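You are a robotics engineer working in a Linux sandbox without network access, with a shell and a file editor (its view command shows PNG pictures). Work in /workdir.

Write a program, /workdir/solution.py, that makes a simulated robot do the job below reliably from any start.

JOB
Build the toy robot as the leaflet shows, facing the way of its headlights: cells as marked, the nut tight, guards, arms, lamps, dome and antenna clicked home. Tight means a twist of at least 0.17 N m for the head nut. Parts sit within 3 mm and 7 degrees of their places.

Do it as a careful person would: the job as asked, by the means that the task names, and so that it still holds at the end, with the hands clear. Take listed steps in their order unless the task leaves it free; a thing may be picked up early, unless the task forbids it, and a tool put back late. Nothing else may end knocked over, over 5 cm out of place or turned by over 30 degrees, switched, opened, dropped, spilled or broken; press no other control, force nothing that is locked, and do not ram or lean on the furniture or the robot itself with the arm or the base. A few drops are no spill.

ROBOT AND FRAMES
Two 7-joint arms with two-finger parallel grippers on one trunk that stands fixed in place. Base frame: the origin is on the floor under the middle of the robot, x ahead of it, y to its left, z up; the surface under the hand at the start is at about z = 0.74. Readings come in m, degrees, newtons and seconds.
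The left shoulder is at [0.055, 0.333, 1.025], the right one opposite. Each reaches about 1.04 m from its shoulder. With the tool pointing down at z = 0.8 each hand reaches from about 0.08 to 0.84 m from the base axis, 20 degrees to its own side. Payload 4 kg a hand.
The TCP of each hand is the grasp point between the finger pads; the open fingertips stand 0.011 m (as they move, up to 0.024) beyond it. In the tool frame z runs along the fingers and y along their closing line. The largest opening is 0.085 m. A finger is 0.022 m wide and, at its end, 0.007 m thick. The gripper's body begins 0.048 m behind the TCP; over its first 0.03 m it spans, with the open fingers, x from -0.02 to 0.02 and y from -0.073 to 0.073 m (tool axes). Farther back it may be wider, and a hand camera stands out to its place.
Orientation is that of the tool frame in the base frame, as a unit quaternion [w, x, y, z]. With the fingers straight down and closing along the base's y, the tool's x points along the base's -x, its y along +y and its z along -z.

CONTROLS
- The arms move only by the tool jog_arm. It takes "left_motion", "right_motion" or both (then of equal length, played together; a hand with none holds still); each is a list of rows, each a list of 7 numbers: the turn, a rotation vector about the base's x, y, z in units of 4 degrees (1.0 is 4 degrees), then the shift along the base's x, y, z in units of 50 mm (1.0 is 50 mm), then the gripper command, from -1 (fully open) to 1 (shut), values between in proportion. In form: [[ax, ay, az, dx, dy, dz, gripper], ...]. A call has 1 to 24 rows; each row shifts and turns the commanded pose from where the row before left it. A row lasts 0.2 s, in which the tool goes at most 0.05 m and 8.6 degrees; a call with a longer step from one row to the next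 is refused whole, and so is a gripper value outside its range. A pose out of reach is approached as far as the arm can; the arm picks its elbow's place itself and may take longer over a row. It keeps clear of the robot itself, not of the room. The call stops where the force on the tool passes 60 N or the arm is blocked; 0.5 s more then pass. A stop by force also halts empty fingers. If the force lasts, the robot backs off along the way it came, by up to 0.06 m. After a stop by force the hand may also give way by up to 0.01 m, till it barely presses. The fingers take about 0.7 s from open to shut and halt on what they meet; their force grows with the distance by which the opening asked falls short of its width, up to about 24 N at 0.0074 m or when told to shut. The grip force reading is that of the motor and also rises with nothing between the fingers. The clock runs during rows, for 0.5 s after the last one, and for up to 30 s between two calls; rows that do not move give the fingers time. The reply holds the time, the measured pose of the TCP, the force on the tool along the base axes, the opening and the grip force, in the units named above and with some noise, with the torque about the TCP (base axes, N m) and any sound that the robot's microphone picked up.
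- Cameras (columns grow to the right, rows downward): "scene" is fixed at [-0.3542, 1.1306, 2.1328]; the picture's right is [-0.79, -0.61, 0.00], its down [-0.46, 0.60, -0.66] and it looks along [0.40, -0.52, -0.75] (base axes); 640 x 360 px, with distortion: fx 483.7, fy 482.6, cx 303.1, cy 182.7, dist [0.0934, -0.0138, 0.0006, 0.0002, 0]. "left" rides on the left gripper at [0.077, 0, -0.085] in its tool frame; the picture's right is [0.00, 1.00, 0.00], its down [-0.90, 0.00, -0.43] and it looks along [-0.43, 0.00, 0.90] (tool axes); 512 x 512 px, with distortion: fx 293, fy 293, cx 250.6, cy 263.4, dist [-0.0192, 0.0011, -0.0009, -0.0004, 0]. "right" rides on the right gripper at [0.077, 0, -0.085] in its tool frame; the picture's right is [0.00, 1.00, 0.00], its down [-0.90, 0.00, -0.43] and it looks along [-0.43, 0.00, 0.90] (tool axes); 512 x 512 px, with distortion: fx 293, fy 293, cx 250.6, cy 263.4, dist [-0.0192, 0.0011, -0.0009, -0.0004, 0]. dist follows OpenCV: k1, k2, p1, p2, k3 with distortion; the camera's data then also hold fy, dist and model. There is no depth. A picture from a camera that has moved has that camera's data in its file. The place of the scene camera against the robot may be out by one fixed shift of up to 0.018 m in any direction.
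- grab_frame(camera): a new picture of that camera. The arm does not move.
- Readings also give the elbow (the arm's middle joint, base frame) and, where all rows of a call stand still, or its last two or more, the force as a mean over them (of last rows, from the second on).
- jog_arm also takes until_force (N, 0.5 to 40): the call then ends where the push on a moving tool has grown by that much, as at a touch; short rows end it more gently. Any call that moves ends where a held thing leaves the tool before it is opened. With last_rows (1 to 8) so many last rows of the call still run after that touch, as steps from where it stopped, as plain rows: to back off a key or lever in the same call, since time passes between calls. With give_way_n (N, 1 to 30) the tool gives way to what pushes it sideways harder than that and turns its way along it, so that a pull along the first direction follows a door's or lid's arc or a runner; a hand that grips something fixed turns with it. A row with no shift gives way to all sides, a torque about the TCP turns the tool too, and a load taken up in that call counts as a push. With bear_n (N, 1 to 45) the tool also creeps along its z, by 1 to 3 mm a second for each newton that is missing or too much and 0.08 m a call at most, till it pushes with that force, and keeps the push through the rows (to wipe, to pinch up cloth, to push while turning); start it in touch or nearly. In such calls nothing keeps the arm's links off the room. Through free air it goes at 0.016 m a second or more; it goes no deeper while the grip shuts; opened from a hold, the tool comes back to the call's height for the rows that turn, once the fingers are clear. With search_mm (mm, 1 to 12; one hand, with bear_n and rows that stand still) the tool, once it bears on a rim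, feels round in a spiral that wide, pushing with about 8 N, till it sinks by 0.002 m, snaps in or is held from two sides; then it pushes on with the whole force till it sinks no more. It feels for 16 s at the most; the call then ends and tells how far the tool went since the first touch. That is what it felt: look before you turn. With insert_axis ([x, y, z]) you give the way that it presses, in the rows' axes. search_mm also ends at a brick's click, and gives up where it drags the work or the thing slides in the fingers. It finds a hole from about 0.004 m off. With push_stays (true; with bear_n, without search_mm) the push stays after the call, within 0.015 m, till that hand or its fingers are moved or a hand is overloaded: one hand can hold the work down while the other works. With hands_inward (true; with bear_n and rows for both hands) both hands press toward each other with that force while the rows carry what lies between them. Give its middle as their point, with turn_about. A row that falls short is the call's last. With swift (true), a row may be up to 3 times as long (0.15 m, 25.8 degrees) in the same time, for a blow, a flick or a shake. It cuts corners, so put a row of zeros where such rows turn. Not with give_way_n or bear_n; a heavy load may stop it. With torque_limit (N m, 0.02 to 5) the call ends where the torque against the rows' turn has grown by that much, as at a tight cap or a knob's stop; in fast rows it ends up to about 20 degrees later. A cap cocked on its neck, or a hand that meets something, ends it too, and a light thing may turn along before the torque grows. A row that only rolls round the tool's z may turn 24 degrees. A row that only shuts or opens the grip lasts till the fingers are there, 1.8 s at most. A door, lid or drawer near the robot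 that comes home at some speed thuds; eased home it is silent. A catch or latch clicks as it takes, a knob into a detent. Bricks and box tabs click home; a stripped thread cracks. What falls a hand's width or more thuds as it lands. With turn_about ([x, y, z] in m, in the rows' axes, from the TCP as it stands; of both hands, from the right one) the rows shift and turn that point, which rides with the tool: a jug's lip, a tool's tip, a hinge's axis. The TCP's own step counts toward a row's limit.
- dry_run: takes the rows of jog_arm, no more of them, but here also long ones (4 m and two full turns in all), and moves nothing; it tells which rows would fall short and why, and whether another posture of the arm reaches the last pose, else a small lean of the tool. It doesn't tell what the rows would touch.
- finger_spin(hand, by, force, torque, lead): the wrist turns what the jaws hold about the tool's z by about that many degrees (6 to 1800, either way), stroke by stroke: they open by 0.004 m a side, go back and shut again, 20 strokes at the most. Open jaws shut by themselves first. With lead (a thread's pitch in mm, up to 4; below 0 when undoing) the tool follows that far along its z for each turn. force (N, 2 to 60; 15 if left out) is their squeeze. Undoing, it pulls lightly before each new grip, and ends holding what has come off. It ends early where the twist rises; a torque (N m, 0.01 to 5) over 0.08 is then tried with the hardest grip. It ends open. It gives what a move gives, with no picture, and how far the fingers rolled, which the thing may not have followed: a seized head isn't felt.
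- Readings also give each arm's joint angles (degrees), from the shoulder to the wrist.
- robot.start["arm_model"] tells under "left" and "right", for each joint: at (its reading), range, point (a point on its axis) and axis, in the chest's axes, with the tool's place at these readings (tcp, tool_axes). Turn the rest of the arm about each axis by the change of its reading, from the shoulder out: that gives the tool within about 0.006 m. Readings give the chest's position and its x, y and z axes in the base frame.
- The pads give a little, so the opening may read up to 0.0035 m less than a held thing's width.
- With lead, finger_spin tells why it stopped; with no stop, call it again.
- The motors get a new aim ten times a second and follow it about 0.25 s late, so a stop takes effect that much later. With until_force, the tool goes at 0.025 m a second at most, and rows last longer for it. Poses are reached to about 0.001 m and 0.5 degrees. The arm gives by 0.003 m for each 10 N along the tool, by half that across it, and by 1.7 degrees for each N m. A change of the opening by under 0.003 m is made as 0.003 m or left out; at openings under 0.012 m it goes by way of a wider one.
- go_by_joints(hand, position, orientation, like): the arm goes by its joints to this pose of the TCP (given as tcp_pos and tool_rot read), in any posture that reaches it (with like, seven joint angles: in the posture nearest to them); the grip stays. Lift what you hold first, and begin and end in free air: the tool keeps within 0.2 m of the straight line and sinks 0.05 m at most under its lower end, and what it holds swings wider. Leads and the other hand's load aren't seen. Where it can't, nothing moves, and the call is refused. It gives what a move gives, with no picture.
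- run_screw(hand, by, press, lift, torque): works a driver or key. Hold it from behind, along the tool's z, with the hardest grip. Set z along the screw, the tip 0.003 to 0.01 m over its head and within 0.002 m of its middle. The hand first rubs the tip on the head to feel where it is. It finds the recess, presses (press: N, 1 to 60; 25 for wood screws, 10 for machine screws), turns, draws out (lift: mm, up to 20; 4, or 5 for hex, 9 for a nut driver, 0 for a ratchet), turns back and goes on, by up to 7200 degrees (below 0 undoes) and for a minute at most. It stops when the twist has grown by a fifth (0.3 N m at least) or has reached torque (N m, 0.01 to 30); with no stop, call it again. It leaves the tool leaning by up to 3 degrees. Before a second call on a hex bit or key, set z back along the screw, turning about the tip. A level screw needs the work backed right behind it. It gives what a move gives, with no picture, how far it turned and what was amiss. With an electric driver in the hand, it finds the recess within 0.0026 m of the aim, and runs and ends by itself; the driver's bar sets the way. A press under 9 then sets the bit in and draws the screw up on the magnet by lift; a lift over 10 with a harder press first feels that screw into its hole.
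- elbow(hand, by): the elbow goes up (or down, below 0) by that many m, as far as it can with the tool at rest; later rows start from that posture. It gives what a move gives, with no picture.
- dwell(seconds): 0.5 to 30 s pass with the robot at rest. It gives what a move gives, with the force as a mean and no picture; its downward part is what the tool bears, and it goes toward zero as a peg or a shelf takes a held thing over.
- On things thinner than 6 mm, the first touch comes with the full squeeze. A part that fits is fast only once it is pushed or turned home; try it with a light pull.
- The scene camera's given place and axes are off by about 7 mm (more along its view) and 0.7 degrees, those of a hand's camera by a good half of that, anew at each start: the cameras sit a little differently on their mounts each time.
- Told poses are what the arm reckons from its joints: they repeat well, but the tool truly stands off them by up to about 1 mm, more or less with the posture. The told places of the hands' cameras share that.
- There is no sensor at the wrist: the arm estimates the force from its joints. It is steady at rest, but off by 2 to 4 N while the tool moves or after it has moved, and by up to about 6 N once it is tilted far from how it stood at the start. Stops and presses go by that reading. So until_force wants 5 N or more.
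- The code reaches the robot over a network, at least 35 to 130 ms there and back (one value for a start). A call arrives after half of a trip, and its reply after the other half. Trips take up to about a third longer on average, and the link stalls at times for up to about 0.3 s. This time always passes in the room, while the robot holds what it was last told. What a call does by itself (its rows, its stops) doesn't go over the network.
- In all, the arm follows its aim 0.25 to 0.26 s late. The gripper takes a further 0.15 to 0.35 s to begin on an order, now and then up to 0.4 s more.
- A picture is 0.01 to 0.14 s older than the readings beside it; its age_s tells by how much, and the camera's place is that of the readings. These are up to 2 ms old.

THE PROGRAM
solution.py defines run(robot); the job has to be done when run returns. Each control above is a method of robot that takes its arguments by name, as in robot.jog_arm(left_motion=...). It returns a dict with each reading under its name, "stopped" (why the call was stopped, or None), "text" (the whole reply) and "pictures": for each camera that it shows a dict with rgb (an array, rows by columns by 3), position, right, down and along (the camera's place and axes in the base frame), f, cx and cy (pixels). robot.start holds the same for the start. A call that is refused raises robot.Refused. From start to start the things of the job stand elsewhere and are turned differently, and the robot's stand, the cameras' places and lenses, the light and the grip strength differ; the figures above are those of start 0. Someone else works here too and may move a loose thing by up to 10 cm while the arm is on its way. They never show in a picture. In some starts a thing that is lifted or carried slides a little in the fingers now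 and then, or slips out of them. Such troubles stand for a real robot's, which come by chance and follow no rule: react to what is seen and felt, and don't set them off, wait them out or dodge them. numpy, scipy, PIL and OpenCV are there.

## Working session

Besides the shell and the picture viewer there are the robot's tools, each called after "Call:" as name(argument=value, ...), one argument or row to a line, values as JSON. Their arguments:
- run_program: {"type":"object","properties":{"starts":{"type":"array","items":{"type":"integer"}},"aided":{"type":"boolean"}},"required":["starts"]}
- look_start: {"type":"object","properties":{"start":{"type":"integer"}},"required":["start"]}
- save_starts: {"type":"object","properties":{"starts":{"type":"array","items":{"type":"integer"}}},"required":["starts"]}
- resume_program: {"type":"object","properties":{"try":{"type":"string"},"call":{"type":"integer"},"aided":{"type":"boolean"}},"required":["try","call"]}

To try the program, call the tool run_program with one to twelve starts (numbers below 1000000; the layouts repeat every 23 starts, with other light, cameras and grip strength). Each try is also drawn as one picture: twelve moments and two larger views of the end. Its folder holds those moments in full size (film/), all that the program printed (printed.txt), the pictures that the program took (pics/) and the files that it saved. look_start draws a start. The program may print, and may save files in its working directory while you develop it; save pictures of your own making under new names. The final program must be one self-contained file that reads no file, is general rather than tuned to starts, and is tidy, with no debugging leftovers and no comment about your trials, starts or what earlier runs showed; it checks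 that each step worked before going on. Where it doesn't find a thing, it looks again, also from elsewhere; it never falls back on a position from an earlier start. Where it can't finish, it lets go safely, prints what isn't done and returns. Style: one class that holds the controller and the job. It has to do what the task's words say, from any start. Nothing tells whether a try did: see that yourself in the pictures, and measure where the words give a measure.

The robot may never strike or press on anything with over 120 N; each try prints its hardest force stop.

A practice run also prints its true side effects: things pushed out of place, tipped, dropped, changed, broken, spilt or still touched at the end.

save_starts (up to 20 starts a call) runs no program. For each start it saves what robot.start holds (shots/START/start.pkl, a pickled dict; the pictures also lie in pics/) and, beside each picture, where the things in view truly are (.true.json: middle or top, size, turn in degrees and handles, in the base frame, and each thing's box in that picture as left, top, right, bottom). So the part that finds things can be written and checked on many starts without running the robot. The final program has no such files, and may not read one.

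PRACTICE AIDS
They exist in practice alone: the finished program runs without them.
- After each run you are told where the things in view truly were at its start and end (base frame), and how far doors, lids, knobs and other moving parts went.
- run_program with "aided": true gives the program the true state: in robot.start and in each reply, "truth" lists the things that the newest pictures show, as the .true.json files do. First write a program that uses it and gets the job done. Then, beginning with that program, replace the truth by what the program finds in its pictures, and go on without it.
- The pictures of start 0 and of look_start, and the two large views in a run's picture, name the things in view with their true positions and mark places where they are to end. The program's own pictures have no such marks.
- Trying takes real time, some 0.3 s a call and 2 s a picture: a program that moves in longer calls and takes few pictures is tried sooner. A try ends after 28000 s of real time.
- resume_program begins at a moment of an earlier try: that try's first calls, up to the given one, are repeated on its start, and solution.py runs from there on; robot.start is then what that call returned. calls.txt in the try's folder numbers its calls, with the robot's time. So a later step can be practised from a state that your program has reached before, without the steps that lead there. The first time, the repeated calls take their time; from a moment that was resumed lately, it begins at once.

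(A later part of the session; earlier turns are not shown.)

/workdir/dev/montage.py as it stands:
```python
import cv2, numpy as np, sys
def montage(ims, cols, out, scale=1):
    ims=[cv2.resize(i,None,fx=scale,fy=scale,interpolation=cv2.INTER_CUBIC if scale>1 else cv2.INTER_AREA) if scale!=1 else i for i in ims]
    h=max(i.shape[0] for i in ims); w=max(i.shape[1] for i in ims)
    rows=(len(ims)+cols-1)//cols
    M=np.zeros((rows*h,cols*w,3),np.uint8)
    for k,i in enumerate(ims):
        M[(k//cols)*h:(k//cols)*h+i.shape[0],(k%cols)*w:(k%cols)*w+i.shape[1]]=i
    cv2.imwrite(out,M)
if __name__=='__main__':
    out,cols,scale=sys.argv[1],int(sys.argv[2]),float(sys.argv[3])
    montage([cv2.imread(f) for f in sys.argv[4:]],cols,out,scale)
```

View /workdir/view/a.png

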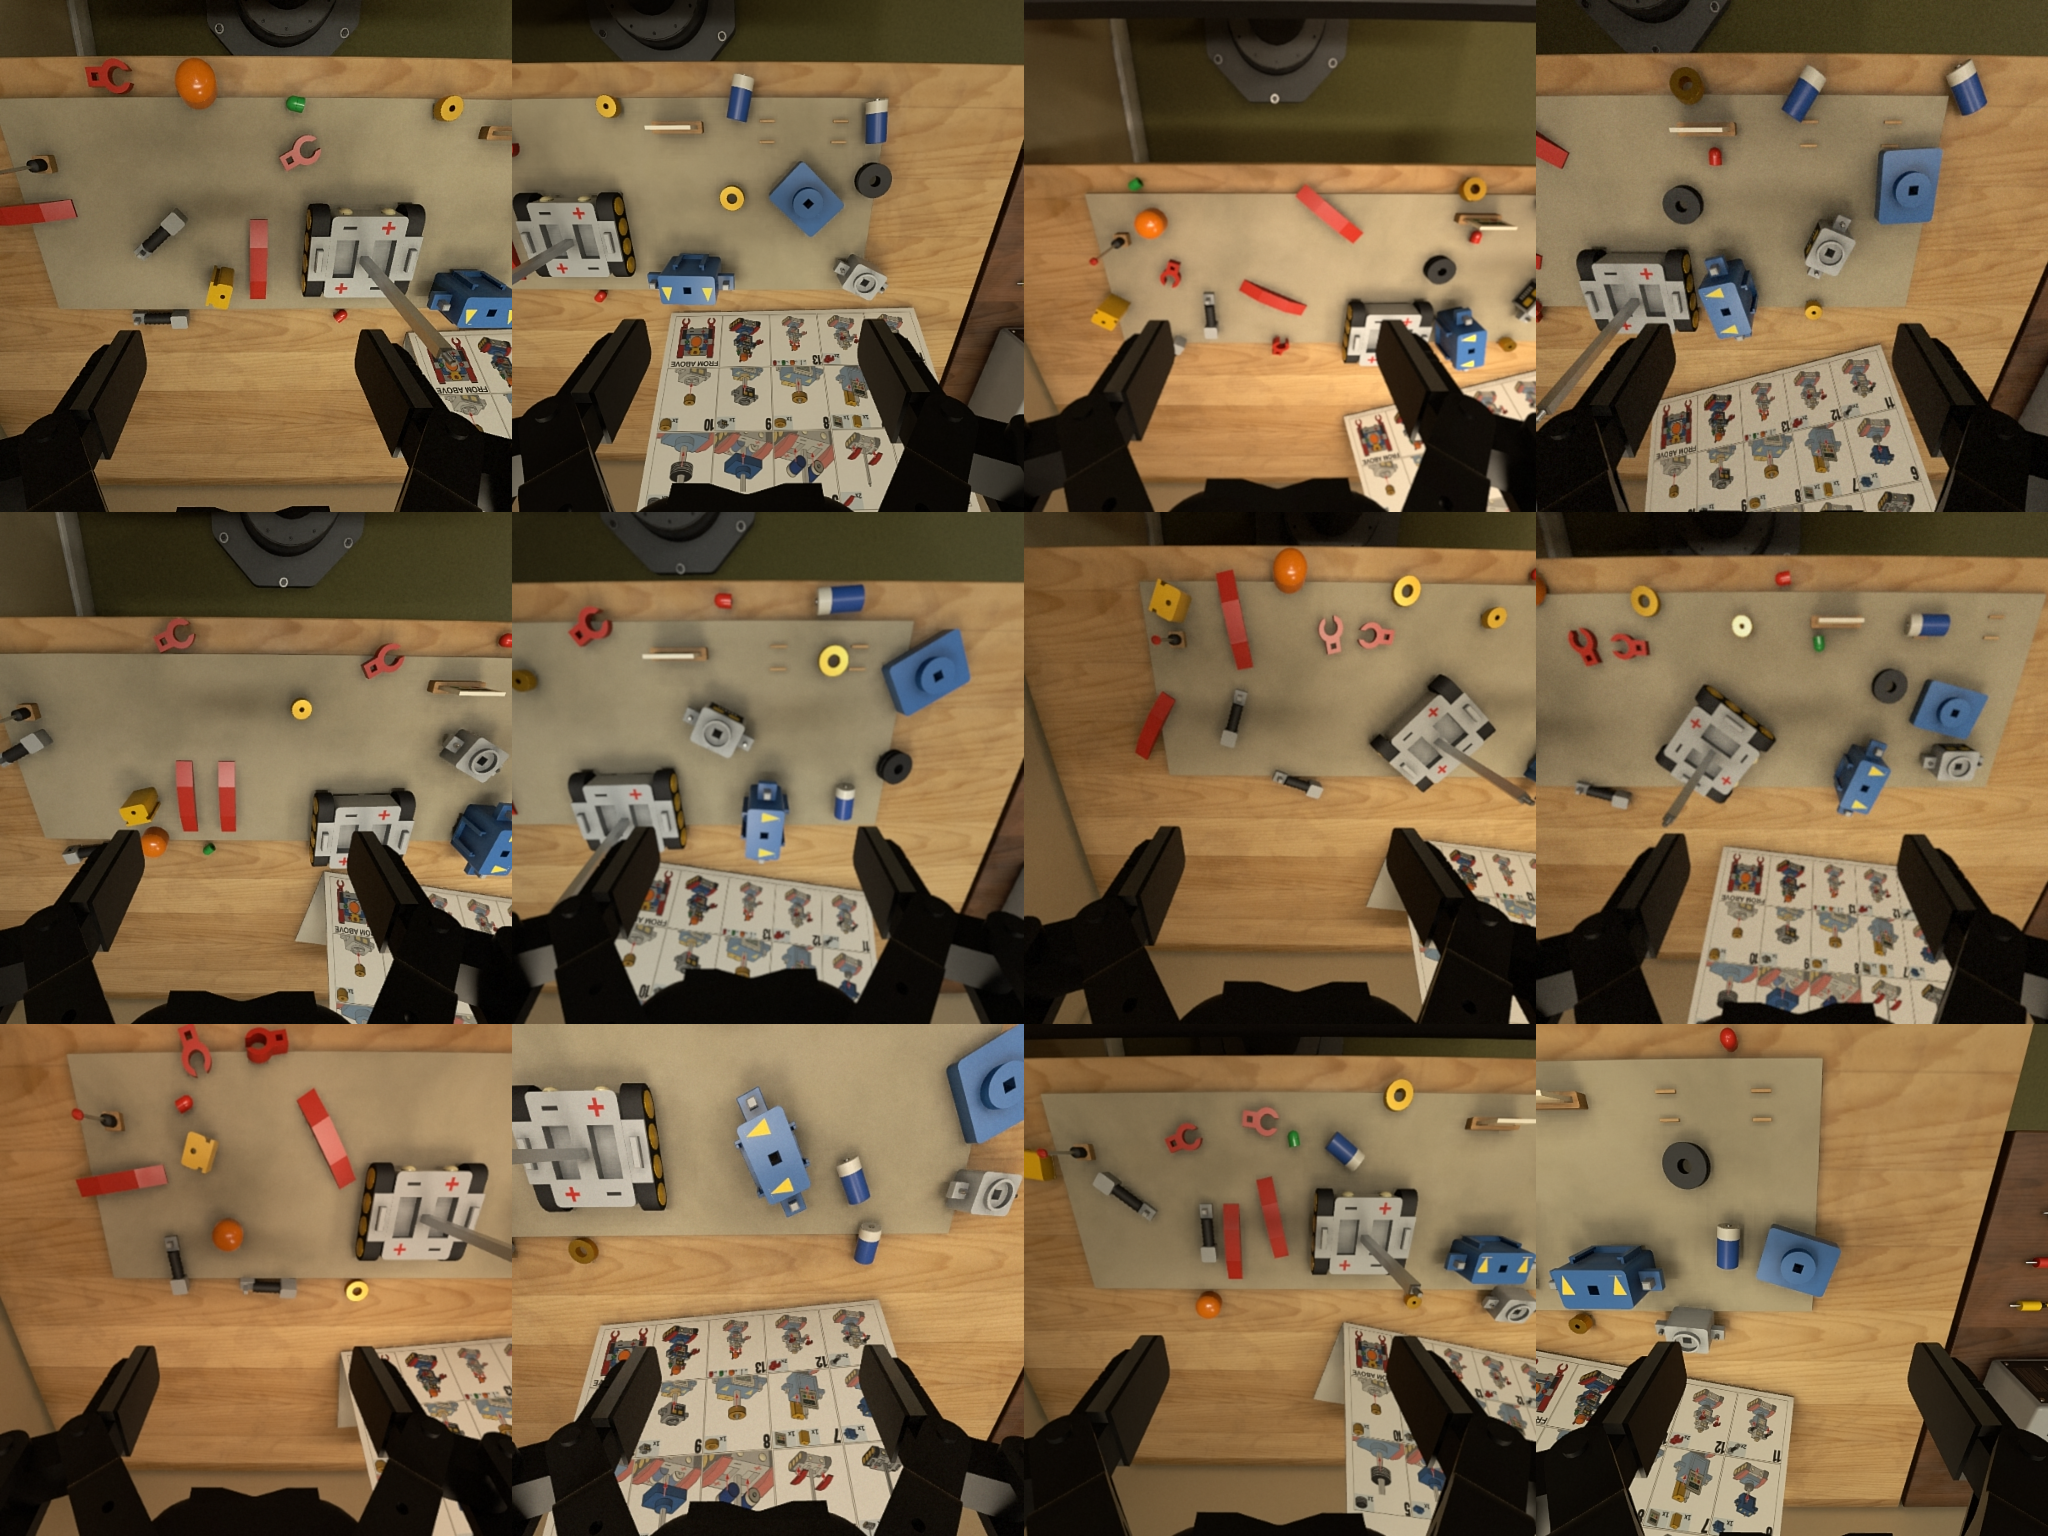

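View /workdir/view/b.png

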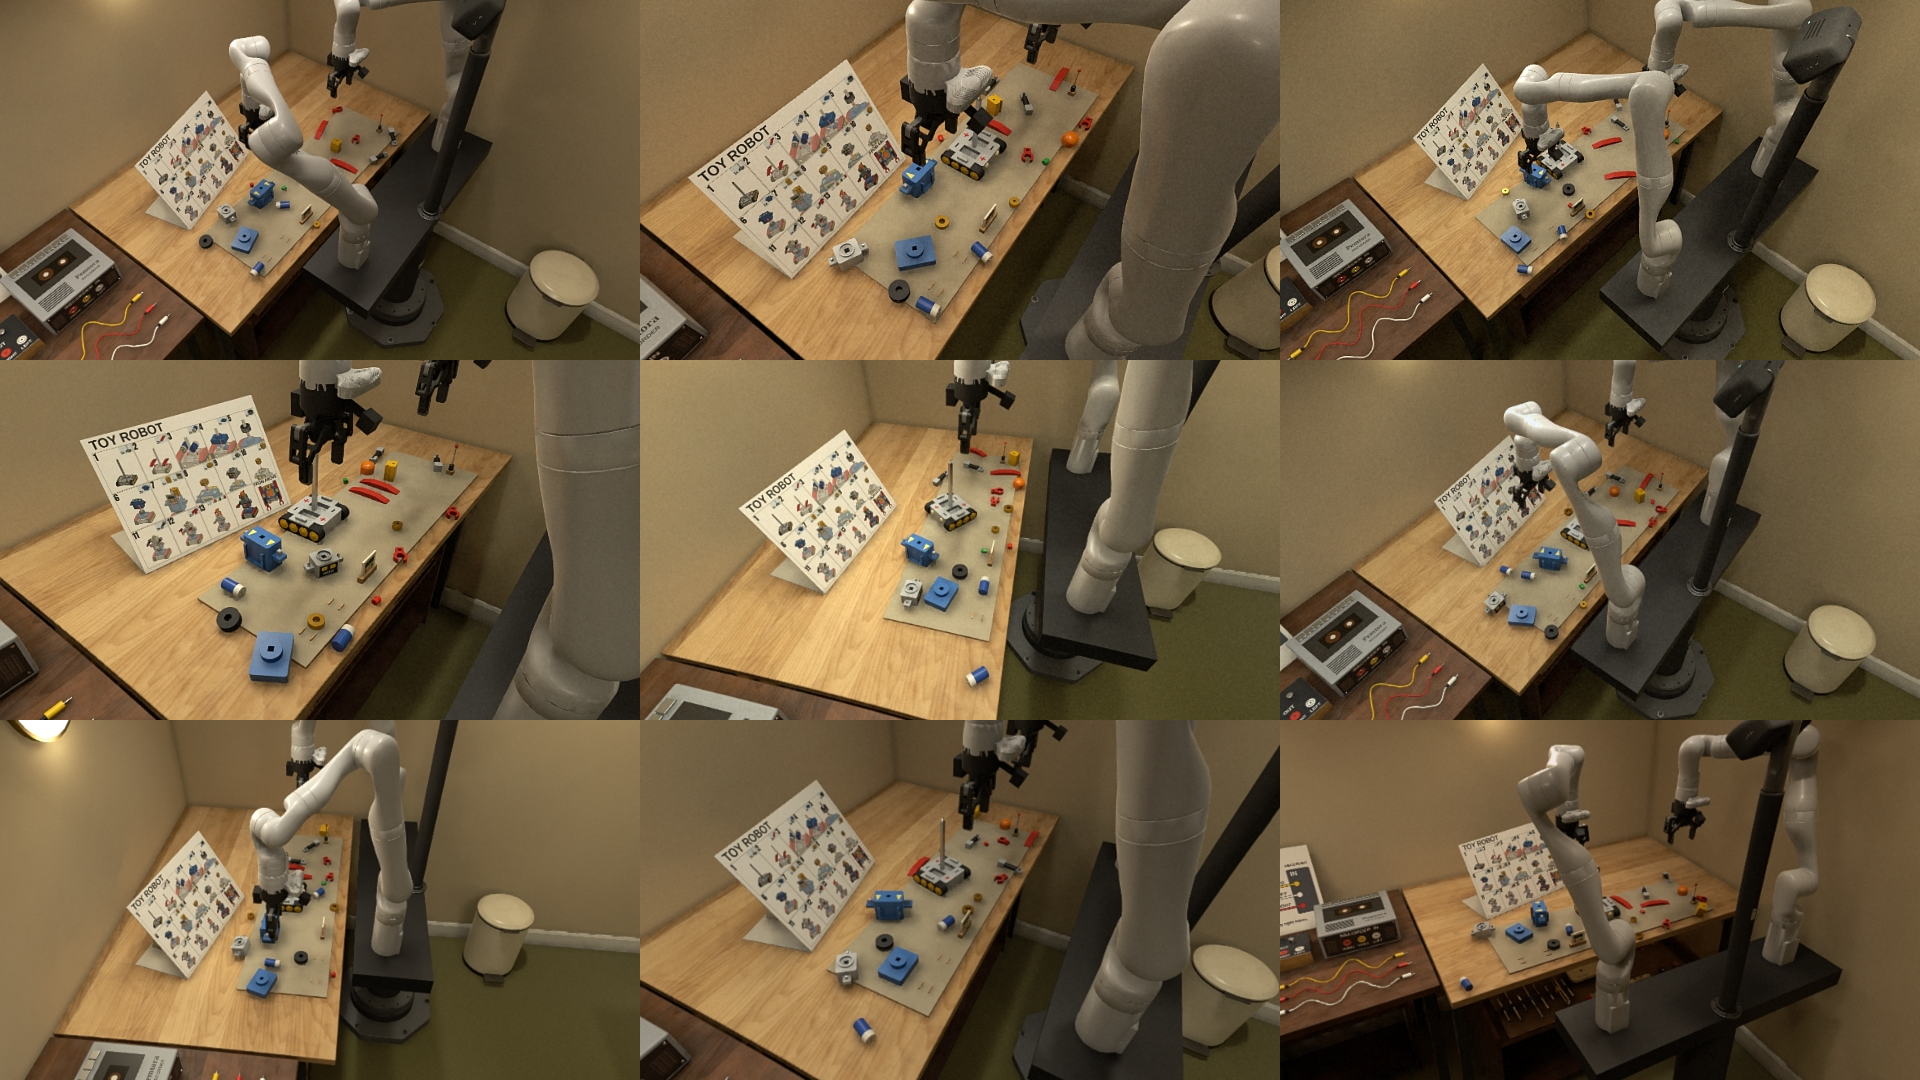

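```bash
cd /workdir; cat > dev/tab.py <<'E'
import json,collections
T=collections.defaultdict(list)
for s in range(23):
    d=json.load(open(f'shots/{s}/pics/000_scene.true.json'))
    for t in d['things']:
        T[t['name']].append((s,t))
for n,l in T.items():
    print(n,len(l),set(tuple(t['size']) for s,t in l), set(k for s,t in l for k in t))
    print('   ',' '.join(f"{s}:({t['centre'][0]:.2f},{t['centre'][1]:.2f},{t['centre'][2]:.3f},{t['yaw']:.0f},{t['tilt']})" for s,t in l))
E
python3 dev/tab.py
```

```text
robot drive base 23 {(0.136, 0.128, 0.218)} {'foot_top_z', 'yaw', 'name', 'tilt', 'centre', 'size', 'box'}
    0:(0.46,0.12,0.857,-3,0) 1:(0.52,0.04,0.857,-90,0) 2:(0.63,0.19,0.857,90,0) 3:(0.63,0.06,0.857,92,0) 4:(0.49,0.08,0.857,141,0) 5:(0.42,0.04,0.857,-90,0) 6:(0.42,0.14,0.857,-90,0) 7:(0.58,0.02,0.857,76,0) 8:(0.57,0.09,0.857,-90,0) 9:(0.52,0.16,0.857,71,0) 10:(0.46,0.03,0.857,-72,0) 11:(0.53,0.13,0.857,94,0) 12:(0.42,0.02,0.857,-89,0) 13:(0.52,0.14,0.857,-90,0) 14:(0.46,0.19,0.857,175,0) 15:(0.49,0.02,0.857,-86,0) 16:(0.44,0.14,0.857,165,0) 17:(0.57,0.04,0.857,-130,0) 18:(0.42,-0.01,0.857,-90,0) 19:(0.47,0.14,0.857,-90,0) 20:(0.67,0.06,0.857,-66,0) 21:(0.56,-0.04,0.857,88,0) 22:(0.47,0.10,0.857,-90,0)
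round cell 46 {(0.05, 0.026, 0.026)} {'foot_top_z', 'yaw', 'name', 'tilt', 'centre', 'size', 'box'}
    0:(0.27,0.57,0.761,95,7) 0:(0.37,0.31,0.761,42,7) 1:(0.37,0.45,0.761,-173,7) 1:(0.34,0.28,0.761,167,7) 2:(0.38,0.58,0.753,-145,0) 2:(0.39,0.41,0.761,148,7) 3:(0.37,0.33,0.753,-86,0) 3:(0.62,0.36,0.761,-178,7) 4:(0.30,0.61,0.753,44,105) 4:(0.33,0.36,0.761,-90,7) 5:(0.53,0.36,0.759,-179,15) 5:(0.45,0.33,0.761,-155,7) 6:(0.42,0.47,0.761,173,7) 6:(0.31,0.11,0.761,54,7) 7:(0.49,0.56,0.753,158,22) 7:(0.47,0.21,0.761,75,0) 8:(0.40,0.66,0.753,9,112) 8:(0.51,0.24,0.761,-21,7) 9:(0.30,0.59,0.758,96,12) 9:(0.39,0.20,0.761,28,7) 10:(0.34,0.53,0.753,-21,158) 10:(0.60,0.20,0.753,-98,38) 11:(0.36,0.55,0.761,-69,7) 11:(0.41,0.18,0.761,-44,7) 12:(0.28,0.42,0.761,-17,7) 12:(0.23,0.31,0.761,168,7) 13:(0.47,0.43,0.761,59,7) 13:(0.37,0.39,0.761,-4,7) 14:(0.28,0.59,0.760,-82,16) 14:(0.25,0.43,0.761,55,22) 15:(0.45,0.47,0.761,-15,7) 15:(0.36,0.29,0.761,129,7) 16:(0.22,0.57,0.753,89,0) 16:(0.26,0.39,0.761,133,7) 17:(0.47,0.48,0.758,-91,12) 17:(0.36,0.46,0.761,171,7) 18:(0.24,0.32,0.761,151,7) 18:(0.57,0.24,0.753,-119,112) 19:(0.40,0.62,0.753,-113,22) 19:(0.41,0.28,0.761,48,7) 20:(0.65,0.37,0.761,135,7) 20:(0.51,0.14,0.761,177,7) 21:(0.58,0.36,0.761,87,7) 21:(0.42,0.12,0.761,66,7) 22:(0.27,0.41,0.759,11,160) 22:(0.41,0.20,0.761,155,7)
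battery cover 23 {(0.086, 0.066, 0.034)} {'foot_top_z', 'yaw', 'name', 'tilt', 'centre', 'size', 'box'}
    0:(0.38,0.51,0.765,-73,0) 1:(0.47,0.37,0.765,47,0) 2:(0.49,0.53,0.765,4,0) 3:(0.45,0.44,0.763,-60,6) 4:(0.43,0.42,0.765,76,0) 5:(0.36,0.47,0.765,-149,0) 6:(0.44,0.55,0.765,72,0) 7:(0.51,0.39,0.765,-90,0) 8:(0.57,0.41,0.765,-163,0) 9:(0.44,0.51,0.765,-96,0) 10:(0.34,0.25,0.765,119,0) 11:(0.28,0.41,0.765,91,14) 12:(0.36,0.37,0.765,-89,0) 13:(0.47,0.58,0.764,93,10) 14:(0.39,0.52,0.765,67,0) 15:(0.46,0.39,0.765,-90,0) 16:(0.31,0.51,0.765,-178,0) 17:(0.46,0.39,0.765,-90,0) 18:(0.36,0.12,0.765,66,0) 19:(0.34,0.58,0.764,16,10) 20:(0.55,0.44,0.765,-116,0) 21:(0.45,0.27,0.765,-144,0) 22:(0.41,0.54,0.764,-44,8)
waist ring 23 {(0.046, 0.046, 0.018)} {'foot_top_z', 'yaw', 'name', 'tilt', 'centre', 'size', 'box'}
    0:(0.48,0.59,0.753,-32,12) 1:(0.44,0.46,0.757,0,0) 2:(0.51,0.26,0.757,-166,0) 3:(0.57,0.43,0.755,-148,17) 4:(0.40,0.33,0.757,-90,0) 5:(0.24,0.46,0.757,-136,0) 6:(0.33,0.43,0.757,-133,0) 7:(0.59,0.34,0.757,3,0) 8:(0.45,0.33,0.757,-165,0) 9:(0.28,0.44,0.755,137,15) 10:(0.43,0.23,0.757,-10,0) 11:(0.43,0.59,0.749,-90,0) 12:(0.30,0.10,0.757,140,0) 13:(0.46,0.30,0.757,42,0) 14:(0.37,0.31,0.757,-178,0) 15:(0.57,0.27,0.757,1,0) 16:(0.23,0.18,0.755,-19,16) 17:(0.43,0.28,0.757,82,0) 18:(0.53,0.02,0.755,63,15) 19:(0.32,0.16,0.757,73,0) 20:(0.55,0.30,0.757,-60,0) 21:(0.39,0.41,0.754,-10,12) 22:(0.57,0.06,0.756,0,20)
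robot torso 23 {(0.126, 0.062, 0.068)} {'foot_top_z', 'yaw', 'name', 'tilt', 'centre', 'size', 'box'}
    0:(0.45,0.33,0.782,-90,0) 1:(0.58,0.20,0.782,89,0) 2:(0.63,0.31,0.782,14,0) 3:(0.64,0.25,0.782,176,0) 4:(0.53,0.30,0.782,161,0) 5:(0.42,0.24,0.782,24,0) 6:(0.45,0.33,0.782,-90,0) 7:(0.64,0.24,0.782,-153,0) 8:(0.62,0.31,0.782,166,0) 9:(0.51,0.38,0.782,33,0) 10:(0.49,0.36,0.782,-26,0) 11:(0.50,0.39,0.782,98,0) 12:(0.45,0.21,0.782,-89,0) 13:(0.58,0.32,0.782,-156,0) 14:(0.49,0.35,0.782,-57,0) 15:(0.58,0.17,0.782,156,0) 16:(0.46,0.33,0.782,-90,0) 17:(0.55,0.23,0.782,-90,0) 18:(0.49,0.16,0.782,-139,0) 19:(0.50,0.33,0.782,-90,0) 20:(0.65,0.23,0.782,-90,0) 21:(0.56,0.16,0.782,-90,0) 22:(0.53,0.23,0.782,160,0)
chest panel 23 {(0.052, 0.004, 0.054)} {'foot_top_z', 'yaw', 'name', 'tilt', 'centre', 'size', 'box'}
    0:(0.27,0.30,0.775,-90,0) 1:(0.37,0.20,0.775,-90,0) 2:(0.42,0.30,0.775,-90,0) 3:(0.42,0.15,0.775,-90,0) 4:(0.32,0.25,0.775,-90,0) 5:(0.27,0.20,0.775,-90,0) 6:(0.27,0.30,0.775,-90,0) 7:(0.42,0.20,0.775,-90,0) 8:(0.42,0.25,0.775,-90,0) 9:(0.32,0.30,0.775,-90,0) 10:(0.27,0.20,0.775,-90,0) 11:(0.32,0.29,0.775,-90,0) 12:(0.27,0.18,0.775,-89,0) 13:(0.37,0.30,0.775,-90,0) 14:(0.28,0.31,0.775,-90,0) 15:(0.37,0.20,0.775,-90,0) 16:(0.28,0.30,0.775,-90,0) 17:(0.37,0.20,0.775,-90,0) 18:(0.27,0.15,0.775,-90,0) 19:(0.32,0.30,0.775,-90,0) 20:(0.47,0.20,0.775,-90,0) 21:(0.38,0.13,0.775,-90,0) 22:(0.32,0.26,0.775,-90,0)
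robot backpack 22 {(0.036, 0.029, 0.05)} {'foot_top_z', 'yaw', 'name', 'tilt', 'centre', 'size', 'box'}
    0:(0.39,-0.04,0.773,-173,0) 1:(0.56,-0.14,0.773,-14,0) 2:(0.58,-0.28,0.773,-123,0) 3:(0.59,-0.26,0.773,104,0) 4:(0.32,-0.29,0.773,-27,0) 5:(0.34,-0.24,0.773,160,0) 6:(0.32,-0.33,0.754,-8,90) 7:(0.66,-0.43,0.758,64,90) 8:(0.38,-0.26,0.771,142,20) 9:(0.37,-0.01,0.773,-12,0) 10:(0.36,-0.39,0.773,47,0) 11:(0.53,-0.24,0.773,-120,0) 13:(0.64,-0.08,0.768,15,13) 14:(0.34,-0.19,0.773,176,0) 15:(0.35,-0.36,0.773,-25,0) 16:(0.37,-0.21,0.773,90,0) 17:(0.51,-0.09,0.773,-13,0) 18:(0.55,-0.42,0.758,44,90) 19:(0.47,-0.17,0.773,28,0) 20:(0.69,-0.38,0.773,-93,0) 21:(0.47,-0.44,0.773,65,0) 22:(0.33,-0.36,0.765,-69,0)
neck ring 23 {(0.034, 0.034, 0.012)} {'foot_top_z', 'yaw', 'name', 'tilt', 'centre', 'size', 'box'}
    0:(0.32,0.13,0.754,-93,0) 1:(0.46,0.27,0.754,-48,0) 2:(0.38,0.28,0.752,142,21) 3:(0.43,0.33,0.754,12,0) 4:(0.30,0.01,0.754,112,0) 5:(0.54,-0.01,0.746,35,0) 6:(0.24,0.17,0.754,-132,0) 7:(0.45,0.13,0.754,-126,0) 8:(0.37,0.03,0.746,-94,0) 9:(0.28,0.51,0.751,55,19) 10:(0.23,0.47,0.751,-92,19) 11:(0.40,0.28,0.754,-90,0) 12:(0.32,0.20,0.754,-66,0) 13:(0.32,0.23,0.750,-56,14) 14:(0.32,0.11,0.754,-149,0) 15:(0.44,0.20,0.754,-154,0) 16:(0.31,0.58,0.751,179,20) 17:(0.43,0.16,0.754,-33,0) 18:(0.23,0.16,0.751,-152,19) 19:(0.28,0.09,0.752,-19,25) 20:(0.43,0.39,0.752,-153,23) 21:(0.33,0.29,0.750,-107,14) 22:(0.33,0.00,0.754,81,0)
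robot head 23 {(0.09, 0.046, 0.044)} {'foot_top_z', 'yaw', 'name', 'tilt', 'centre', 'size', 'box'}
    0:(0.50,0.46,0.770,-10,0) 1:(0.58,0.46,0.770,64,0) 2:(0.56,0.44,0.770,-23,0) 3:(0.51,0.19,0.770,-117,0) 4:(0.51,0.44,0.770,-90,0) 5:(0.46,0.49,0.767,-95,11) 6:(0.54,0.41,0.766,83,11) 7:(0.61,0.45,0.770,127,0) 8:(0.64,0.53,0.769,68,14) 9:(0.52,0.57,0.770,93,0) 10:(0.44,0.49,0.767,-78,10) 11:(0.52,0.58,0.767,3,13) 12:(0.47,0.41,0.770,-138,0) 13:(0.59,0.54,0.770,142,0) 14:(0.49,0.53,0.770,-174,0) 15:(0.60,0.37,0.770,138,0) 16:(0.44,0.54,0.770,159,0) 17:(0.56,0.36,0.770,123,0) 18:(0.52,0.42,0.769,-95,13) 19:(0.54,0.46,0.770,136,0) 20:(0.66,0.45,0.770,13,0) 21:(0.57,0.26,0.770,-1,0) 22:(0.46,0.42,0.770,32,0)
robot claw 46 {(0.032, 0.046, 0.012)} {'foot_top_z', 'yaw', 'name', 'tilt', 'centre', 'size', 'box'}
    0:(0.52,-0.25,0.753,-46,19) 0:(0.35,-0.14,0.754,-163,0) 1:(0.40,-0.04,0.754,-150,0) 1:(0.32,-0.25,0.746,-180,0) 2:(0.52,-0.18,0.754,70,0) 2:(0.67,0.00,0.753,-104,19) 3:(0.40,0.05,0.754,-148,0) 3:(0.37,-0.20,0.746,-157,0) 4:(0.35,-0.02,0.754,-4,0) 4:(0.35,-0.08,0.754,-76,0) 5:(0.23,-0.16,0.752,11,29) 5:(0.24,-0.24,0.754,108,0) 6:(0.27,-0.00,0.754,172,0) 6:(0.29,-0.11,0.754,-160,0) 7:(0.41,-0.06,0.754,155,0) 7:(0.48,-0.28,0.754,68,0) 8:(0.46,-0.34,0.754,-64,0) 8:(0.38,-0.10,0.752,-132,16) 9:(0.34,0.05,0.754,28,0) 9:(0.27,0.16,0.751,55,12) 10:(0.25,-0.15,0.754,-118,0) 10:(0.34,-0.24,0.754,-46,0) 11:(0.29,0.11,0.753,119,17) 11:(0.55,-0.10,0.754,-161,0) 12:(0.45,-0.25,0.754,119,0) 12:(0.53,-0.32,0.751,-178,21) 13:(0.43,-0.31,0.750,129,12) 13:(0.35,-0.10,0.754,-176,0) 14:(0.29,0.01,0.754,-29,0) 14:(0.42,0.08,0.754,-103,0) 15:(0.48,-0.21,0.754,-61,0) 15:(0.37,-0.19,0.754,-164,0) 16:(0.22,0.29,0.750,-107,11) 16:(0.53,-0.16,0.751,16,17) 17:(0.34,-0.28,0.754,115,0) 17:(0.37,-0.40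,0.752,-131,18) 18:(0.46,-0.13,0.754,16,0) 18:(0.37,-0.13,0.754,128,0) 19:(0.57,-0.27,0.752,146,19) 19:(0.38,-0.01,0.754,73,0) 20:(0.49,0.09,0.754,-168,0) 20:(0.68,-0.13,0.754,-80,0) 21:(0.34,-0.21,0.752,-103,16) 21:(0.35,-0.14,0.754,3,0) 22:(0.27,0.24,0.750,31,18) 22:(0.33,-0.13,0.754,-168,0)
track guard 46 {(0.023, 0.12, 0.013)} {'foot_top_z', 'yaw', 'name', 'tilt', 'centre', 'size', 'box'}
    0:(0.31,0.01,0.754,94,0) 0:(0.50,-0.11,0.754,-163,0) 1:(0.54,-0.09,0.754,-90,0) 1:(0.47,-0.39,0.754,-175,0) 2:(0.42,0.08,0.754,-38,0) 2:(0.57,-0.01,0.754,154,0) 3:(0.59,-0.14,0.754,-90,0) 3:(0.59,-0.20,0.754,-90,0) 4:(0.34,-0.21,0.754,-79,0) 4:(0.48,-0.35,0.753,57,9) 5:(0.33,-0.08,0.754,122,0) 5:(0.38,-0.35,0.754,-172,0) 6:(0.40,0.01,0.754,103,0) 6:(0.44,-0.05,0.754,-90,0) 7:(0.69,-0.01,0.746,0,0) 7:(0.40,-0.35,0.754,179,0) 8:(0.60,-0.04,0.754,99,0) 8:(0.52,-0.15,0.754,165,0) 9:(0.36,-0.14,0.754,-175,0) 9:(0.50,-0.04,0.754,-81,0) 10:(0.42,-0.15,0.754,-170,0) 10:(0.26,0.02,0.754,-115,0) 11:(0.29,-0.17,0.753,164,14) 11:(0.35,0.00,0.754,-178,0) 12:(0.31,-0.12,0.754,42,0) 12:(0.53,0.02,0.752,-168,16) 13:(0.57,0.01,0.754,109,0) 13:(0.54,-0.05,0.754,-90,0) 14:(0.27,-0.25,0.754,10,0) 14:(0.40,0.01,0.754,-100,0) 15:(0.54,-0.09,0.754,-90,0) 15:(0.63,-0.07,0.750,177,21) 16:(0.35,0.01,0.754,-65,0) 16:(0.24,-0.09,0.752,2,30) 17:(0.62,-0.19,0.752,179,29) 17:(0.62,-0.37,0.754,12,0) 18:(0.52,-0.09,0.753,6,22) 18:(0.27,-0.16,0.754,164,0) 19:(0.40,-0.23,0.754,180,0) 19:(0.51,-0.01,0.754,173,0) 20:(0.68,-0.06,0.754,-91,0) 20:(0.59,-0.18,0.754,151,0) 21:(0.48,-0.22,0.754,173,0) 21:(0.61,-0.23,0.754,-103,0) 22:(0.59,-0.30,0.752,-33,8) 22:(0.50,-0.04,0.754,-39,0)
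head nut 23 {(0.025, 0.025, 0.018)} {'foot_top_z', 'yaw', 'name', 'tilt', 'centre', 'size', 'box'}
    0:(0.23,0.30,0.749,122,0) 1:(0.35,0.12,0.757,-11,0) 2:(0.67,0.43,0.757,-81,0) 3:(0.45,-0.04,0.757,25,0) 4:(0.33,0.13,0.757,22,0) 5:(0.22,0.31,0.749,-82,0) 6:(0.54,0.25,0.749,115,0) 7:(0.44,0.07,0.757,-104,0) 8:(0.45,-0.01,0.757,-118,0) 9:(0.36,0.44,0.757,-108,0) 10:(0.22,0.13,0.752,88,90) 11:(0.59,0.31,0.752,-90,90) 12:(0.38,0.15,0.757,-62,0) 13:(0.36,0.43,0.757,-52,0) 14:(0.23,0.18,0.752,94,90) 15:(0.33,-0.06,0.751,-159,13) 16:(0.55,0.44,0.752,90,90) 17:(0.35,0.14,0.757,-65,0) 18:(0.38,0.21,0.757,-12,0) 19:(0.27,-0.01,0.749,89,0) 20:(0.42,0.15,0.749,-19,0) 21:(0.37,-0.01,0.757,165,0) 22:(0.33,0.31,0.757,101,0)
robot arm 23 {(0.022, 0.085, 0.023)} {'foot_top_z', 'yaw', 'name', 'tilt', 'centre', 'size', 'box'}
    0:(0.23,-0.11,0.757,-21,14) 1:(0.63,-0.24,0.751,1,0) 2:(0.60,-0.12,0.759,-90,0) 3:(0.69,-0.37,0.750,100,90) 4:(0.58,-0.12,0.757,-22,7) 5:(0.53,-0.15,0.755,-3,28) 6:(0.42,-0.09,0.759,-90,0) 7:(0.41,-0.13,0.759,-95,3) 8:(0.61,-0.16,0.759,66,0) 9:(0.56,-0.20,0.759,-177,0) 10:(0.52,-0.17,0.758,103,5) 11:(0.42,-0.13,0.759,169,0) 12:(0.38,-0.27,0.759,163,0) 13:(0.59,-0.25,0.759,-59,0) 14:(0.45,-0.09,0.759,7,0) 15:(0.58,-0.20,0.759,85,0) 16:(0.52,-0.07,0.759,177,0) 17:(0.37,-0.18,0.759,-170,0) 18:(0.53,-0.29,0.757,58,8) 19:(0.45,-0.05,0.759,10,0) 20:(0.45,-0.07,0.758,-105,3) 21:(0.43,-0.04,0.759,-12,0) 22:(0.57,-0.15,0.759,-138,20)
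red ear lamp 1 {(0.015, 0.015, 0.02)} {'foot_top_z', 'yaw', 'name', 'tilt', 'centre', 'size', 'box'}
    12:(0.32,-0.25,0.755,168,90)
```

```bash
cd /workdir; cat > dev/geo.py <<'E'
import numpy as np, cv2, pickle, json
def camK(p): return np.array([[p['f'],0,p['cx']],[0,p['fy'],p['cy']],[0,0,1.]])
def camR(p): return np.array([p['right'],p['down'],p['along']],float).T
def ray(p,uv):
    n=cv2.undistortPoints(np.array(uv,float).reshape(-1,1,2),camK(p),np.array(p['dist'],float)).reshape(-1,2)
    d=np.c_[n,np.ones(len(n))]@camR(p).T
    return d/np.linalg.norm(d,axis=1,keepdims=True)
def onz(p,uv,z):
    d=ray(p,uv); o=np.array(p['position'])
    return o+d*((z-o[2])/d[:,2])[:,None]
def proj(p,X):
    X=np.array(X,float).reshape(-1,3)
    c=(X-np.array(p['position']))@camR(p)
    return cv2.projectPoints(c,np.zeros(3),np.zeros(3),camK(p),np.array(p['dist'],float))[0].reshape(-1,2)
def tri(obs):
    A=np.zeros((3,3));b=np.zeros(3)
    for p,uv in obs:
        d=ray(p,[uv])[0]; M=np.eye(3)-np.outer(d,d); A+=M; b+=M@np.array(p['position'])
    return np.linalg.solve(A,b)
def start(s): return pickle.load(open(f'/workdir/shots/{s}/start.pkl','rb'))
E
python3 -c "
import sys; sys.path.insert(0,'dev')
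from geo import *
P=start(0)['pictures']
b=onz(P['left'],[(153,322),(400,276)],0.74); print(b)
e=b[1]-b[0]; e/=np.linalg.norm(e)
for uv,bb in (((135,165),b[1]),((207,91),b[0])):
    d=ray(P['scene'],[uv])[0]; o=P['scene']['position']
    t=np.dot(bb-o,e)/np.dot(d,e); print(o+t*d)
"

```

```text
[[0.67157218 0.16751774 0.74      ]
 [0.57493646 0.598981   0.74      ]]
[0.6910568  0.62498871 1.0323694 ]
[0.81352079 0.19931026 0.99748766]
```

```bash
cd /workdir; cat > dev/lib.py <<'E'
import numpy as np, cv2, pickle, time
from scipy.spatial.transform import Rotation as Rot
def q2R(q): return Rot.from_quat([q[1],q[2],q[3],q[0]]).as_matrix()
DOWN=np.diag([-1.,1,-1])
def Rz(a): return Rot.from_euler('z',a,degrees=True).as_matrix()
def Ry(a): return Rot.from_euler('y',a,degrees=True).as_matrix()
def Rx(a): return Rot.from_euler('x',a,degrees=True).as_matrix()
CAMP=np.array([0.077,0,-0.085]); CAMR=np.array([[0,1,0],[-0.9023,0,-0.4311],[-0.4311,0,0.9023]]).T
class B:
    def __init__(s,robot):
        s.r=robot; s.last=robot.start; s.g={'left':-1,'right':-1}; s.n=0
    def pose(s,h): return np.array(s.last[h+'_tcp_pos']),q2R(s.last[h+'_tool_rot'])
    def go(s,h,p,R=None,step=0.04,**kw):
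        p0,R0=s.pose(h)
        if R is None: R=R0
        rv=Rot.from_matrix(R@R0.T).as_rotvec(degrees=True); d=np.array(p)-p0
        n=int(max(1,np.ceil(np.linalg.norm(d)/step),np.ceil(np.linalg.norm(rv)/8)))
        rows=[list(rv/n/4)+list(d/n/0.05)+[s.g[h]]]*n
        while rows:
            s.last=s.r.jog_arm(**{h+'_motion':rows[:24]},**kw); rows=rows[24:]
            if s.last['stopped']: print('STOP',s.last['stopped']); break
        return s.last
    def grip(s,h,w):
        s.g[h]=float(np.clip(1-2*w/0.085,-1,1))
        s.last=s.r.jog_arm(**{h+'_motion':[[0,0,0,0,0,0,s.g[h]]]}); return s.last
    def snap(s,h,name=None):
        r=s.r.grab_frame(camera=h); p=r['pictures'][h]
        if name: pickle.dump({k:v for k,v in r.items()},open(name+'.pkl','wb'))
        return p
    def camat(s,h,target,dist,R):
        c=np.array(target)-R@CAMR[:,2]*dist
        return s.go(h,c-R@CAMP,R)
E
cat > solution.py <<'E'
import sys,os; sys.path.insert(0,'/workdir/dev')
from lib import *
def run(robot):
    print(os.getcwd(), list(robot.start.keys()))
    print([t['name'] for t in robot.start.get('truth',[])])
    b=B(robot)
    R=Rz(12.6)@Ry(-37.5)@DOWN
    e=np.array([-0.218,0.976,0]); up=np.array([0.42,0.094,0.9]); c=np.array([0.623,0.383,0.74])
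    b.go('left',[0.42,0.38,1.05],R)
    t=time.time()
    r=b.camat('left',c+up*0.16,0.33,R); print(r['text'], r.keys(), list(r['pictures'].keys()))
    b.snap('left')
    for u in (0.25,0.16,0.075):
        for v in ((0.14,0,-0.14) if u!=0.16 else (-0.14,0,0.14)):
            b.camat('left',c+up*u+e*v,0.17,R); b.snap('left')
    print(time.time()-t)
E
```

```text
(no output)
```

Call:
run_program(
  starts=[0],
  aided=true,
)

```text
start 0: the program ran to its end; ended at 17 s after 21 calls; force stops 0; side effects: none; picture: runs/003_start0/film.png
truly, at the start (base frame, m): robot drive base middle [0.458, 0.123, 0.857], turned -3.0 degrees; round cell middle [0.269, 0.569, 0.761], turned 95.0 degrees; round cell middle [0.371, 0.311, 0.761], turned 42.0 degrees; battery cover middle [0.379, 0.505, 0.765], turned -73.0 degrees; waist ring middle [0.483, 0.588, 0.753], turned -32.0 degrees; robot torso middle [0.453, 0.33, 0.782], turned -90.0 degrees; chest panel middle [0.273, 0.3, 0.775], turned -90.0 degrees; robot backpack middle [0.387, -0.044, 0.773], turned -173.0 degrees; neck ring middle [0.321, 0.13, 0.754], turned -93.0 degrees; robot head middle [0.502, 0.464, 0.77], turned -10.0 degrees; robot claw middle [0.522, -0.247, 0.753], turned -46.0 degrees; robot claw middle [0.354, -0.141, 0.754], turned -163.0 degrees; track guard middle [0.312, 0.011, 0.754], turned 94.0 degrees; track guard middle [0.504, -0.106, 0.754], turned -163.0 degrees; head nut middle [0.225, 0.302, 0.749], turned 122.0 degrees; robot arm middle [0.226, -0.108, 0.757], turned -21.0 degrees
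truly, at the end (base frame, m): robot drive base middle [0.458, 0.123, 0.857], turned -3.0 degrees; round cell middle [0.269, 0.569, 0.761], turned 95.0 degrees; round cell middle [0.371, 0.311, 0.761], turned 42.0 degrees; battery cover middle [0.379, 0.505, 0.765], turned -73.0 degrees; waist ring middle [0.483, 0.588, 0.753], turned -32.0 degrees; robot torso middle [0.453, 0.33, 0.782], turned -90.0 degrees; chest panel middle [0.273, 0.3, 0.775], turned -90.0 degrees; robot backpack middle [0.387, -0.044, 0.773], turned -173.0 degrees; neck ring middle [0.321, 0.13, 0.754], turned -93.0 degrees; robot head middle [0.502, 0.464, 0.77], turned -10.0 degrees; robot claw middle [0.522, -0.247, 0.753], turned -46.0 degrees; robot claw middle [0.354, -0.141, 0.754], turned -163.0 degrees; track guard middle [0.312, 0.011, 0.754], turned 94.0 degrees; track guard middle [0.504, -0.106, 0.754], turned -163.0 degrees; head nut middle [0.225, 0.302, 0.749], turned 122.0 degrees; robot arm middle [0.226, -0.108, 0.757], turned -21.0 degrees
/workdir/runs/003_start0 ['stopped', 'text', 'time', 'left_tcp_pos', 'left_tool_rot', 'left_contact_force', 'left_ft_torque', 'left_grip_width', 'left_finger_force', 'left_joint angles', 'left_elbow', 'right_tcp_pos', 'right_tool_rot', 'right_contact_force', 'right_ft_torque', 'right_grip_width', 'right_finger_force', 'right_joint angles', 'right_elbow', 'chest position', 'chest axes', 'truth', 'pictures', 'arm_model']
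['robot drive base', 'round cell', 'round cell', 'battery cover', 'waist ring', 'robot torso', 'chest panel', 'robot backpack', 'neck ring', 'robot head', 'robot claw', 'robot claw', 'track guard', 'track guard', 'head nut', 'robot arm']
time: 2.9
left_tcp_pos: [0.5137, 0.3588, 1.0124]
left_tool_rot: [0.319, -0.104, 0.941, 0.036]
left_contact_force: [-0.7, 0.9, 2.4]
left_ft_torque: [-0.27, 0.26, -0.39]
left_grip_width: 0.0851
left_finger_force: 0.0
left_joint angles: [-66.8, 20.1, -85.3, 122.5, 67.3, 37.7, 105.7]
left_elbow: [0.1036, 0.462, 1.4218]
right_tcp_pos: [0.3741, -0.036, 1.069]
right_tool_rot: [0.0, -0.001, 1.0, 0.0]
right_contact_force: [-0.9, 0.8, -0.9]
right_ft_torque: [0.06, -0.17, 0.1]
right_grip_width: 0.0851
right_finger_force: 0.1
right_joint angles: [40.6, 16.6, -3.2, 82.5, 0.9, 80.9, 136.2]
right_elbow: [0.1549, -0.2559, 1.4281]
left joints allow a turn about the tool's z of: [80.0, -310.0]
chest position: [-0.0, -0.0002, 1.0249]
chest axes: [[1.0, 0.0, 0.0], [0.0, 1.0, 0.0], [0.0, 0.0, 1.0]] dict_keys(['stopped', 'text', 'time', 'left_tcp_pos', 'left_tool_rot', 'left_contact_force', 'left_ft_torque', 'left_grip_width', 'left_finger_force', 'left_joint angles', 'left_elbow', 'right_tcp_pos', 'right_tool_rot', 'right_contact_force', 'right_ft_torque', 'right_grip_width', 'right_finger_force', 'right_joint angles', 'right_elbow', "left joints allow a turn about the tool's z of", 'chest position', 'chest axes', 'truth', 'pictures']) []
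23.8915855884552
```

```bash
cd /workdir; ls -R runs/003_start0; cat runs/003_start0/calls.txt | head -8; python3 -c "
import cv2,glob,sys
sys.path.insert(0,'dev')
from montage import montage
f=sorted(glob.glob('runs/003_start0/pics/*left.png'))[1:]
print(f)
ims=[cv2.imread(x)[::-1,::-1] for x in f]
cv2.imwrite('view/a.png',cv2.resize(ims[0],None,fx=2,fy=2,interpolation=cv2.INTER_CUBIC))
ims=ims[1:]
montage([ims[i][100:420,20:490] for i in (0,1,2,5,4,3,6,7,8)],3,'view/b.png',1.4)
"
```

```text
runs/003_start0:
calls.txt
film
film.png
pics
printed.txt
solution.py

runs/003_start0/film:
00_0s.png
01_0s.png
02_5s.png
03_5s.png
04_5s.png
05_11s.png
06_11s.png
07_17s.png
08_17s.png
09_17s.png
10_17s.png
11_17s.png

runs/003_start0/pics:
000_left.json
000_left.png
000_right.json
000_right.png
000_scene.json
000_scene.png
003_left.json
003_left.png
006_left.json
006_left.png
008_left.json
008_left.png
010_left.json
010_left.png
012_left.json
012_left.png
015_left.json
015_left.png
017_left.json
017_left.png
019_left.json
019_left.png
021_left.json
021_left.png
024_left.json
024_left.png
1 1.6 s jog_arm
2 2.9 s jog_arm
3 3.0 s grab_frame
4 5.0 s jog_arm
5 5.1 s grab_frame
6 6.6 s jog_arm
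7 6.7 s grab_frame
8 8.1 s jog_arm
['runs/003_start0/pics/003_left.png', 'runs/003_start0/pics/006_left.png', 'runs/003_start0/pics/008_left.png', 'runs/003_start0/pics/010_left.png', 'runs/003_start0/pics/012_left.png', 'runs/003_start0/pics/015_left.png', 'runs/003_start0/pics/017_left.png', 'runs/003_start0/pics/019_left.png', 'runs/003_start0/pics/021_left.png', 'runs/003_start0/pics/024_left.png']
```

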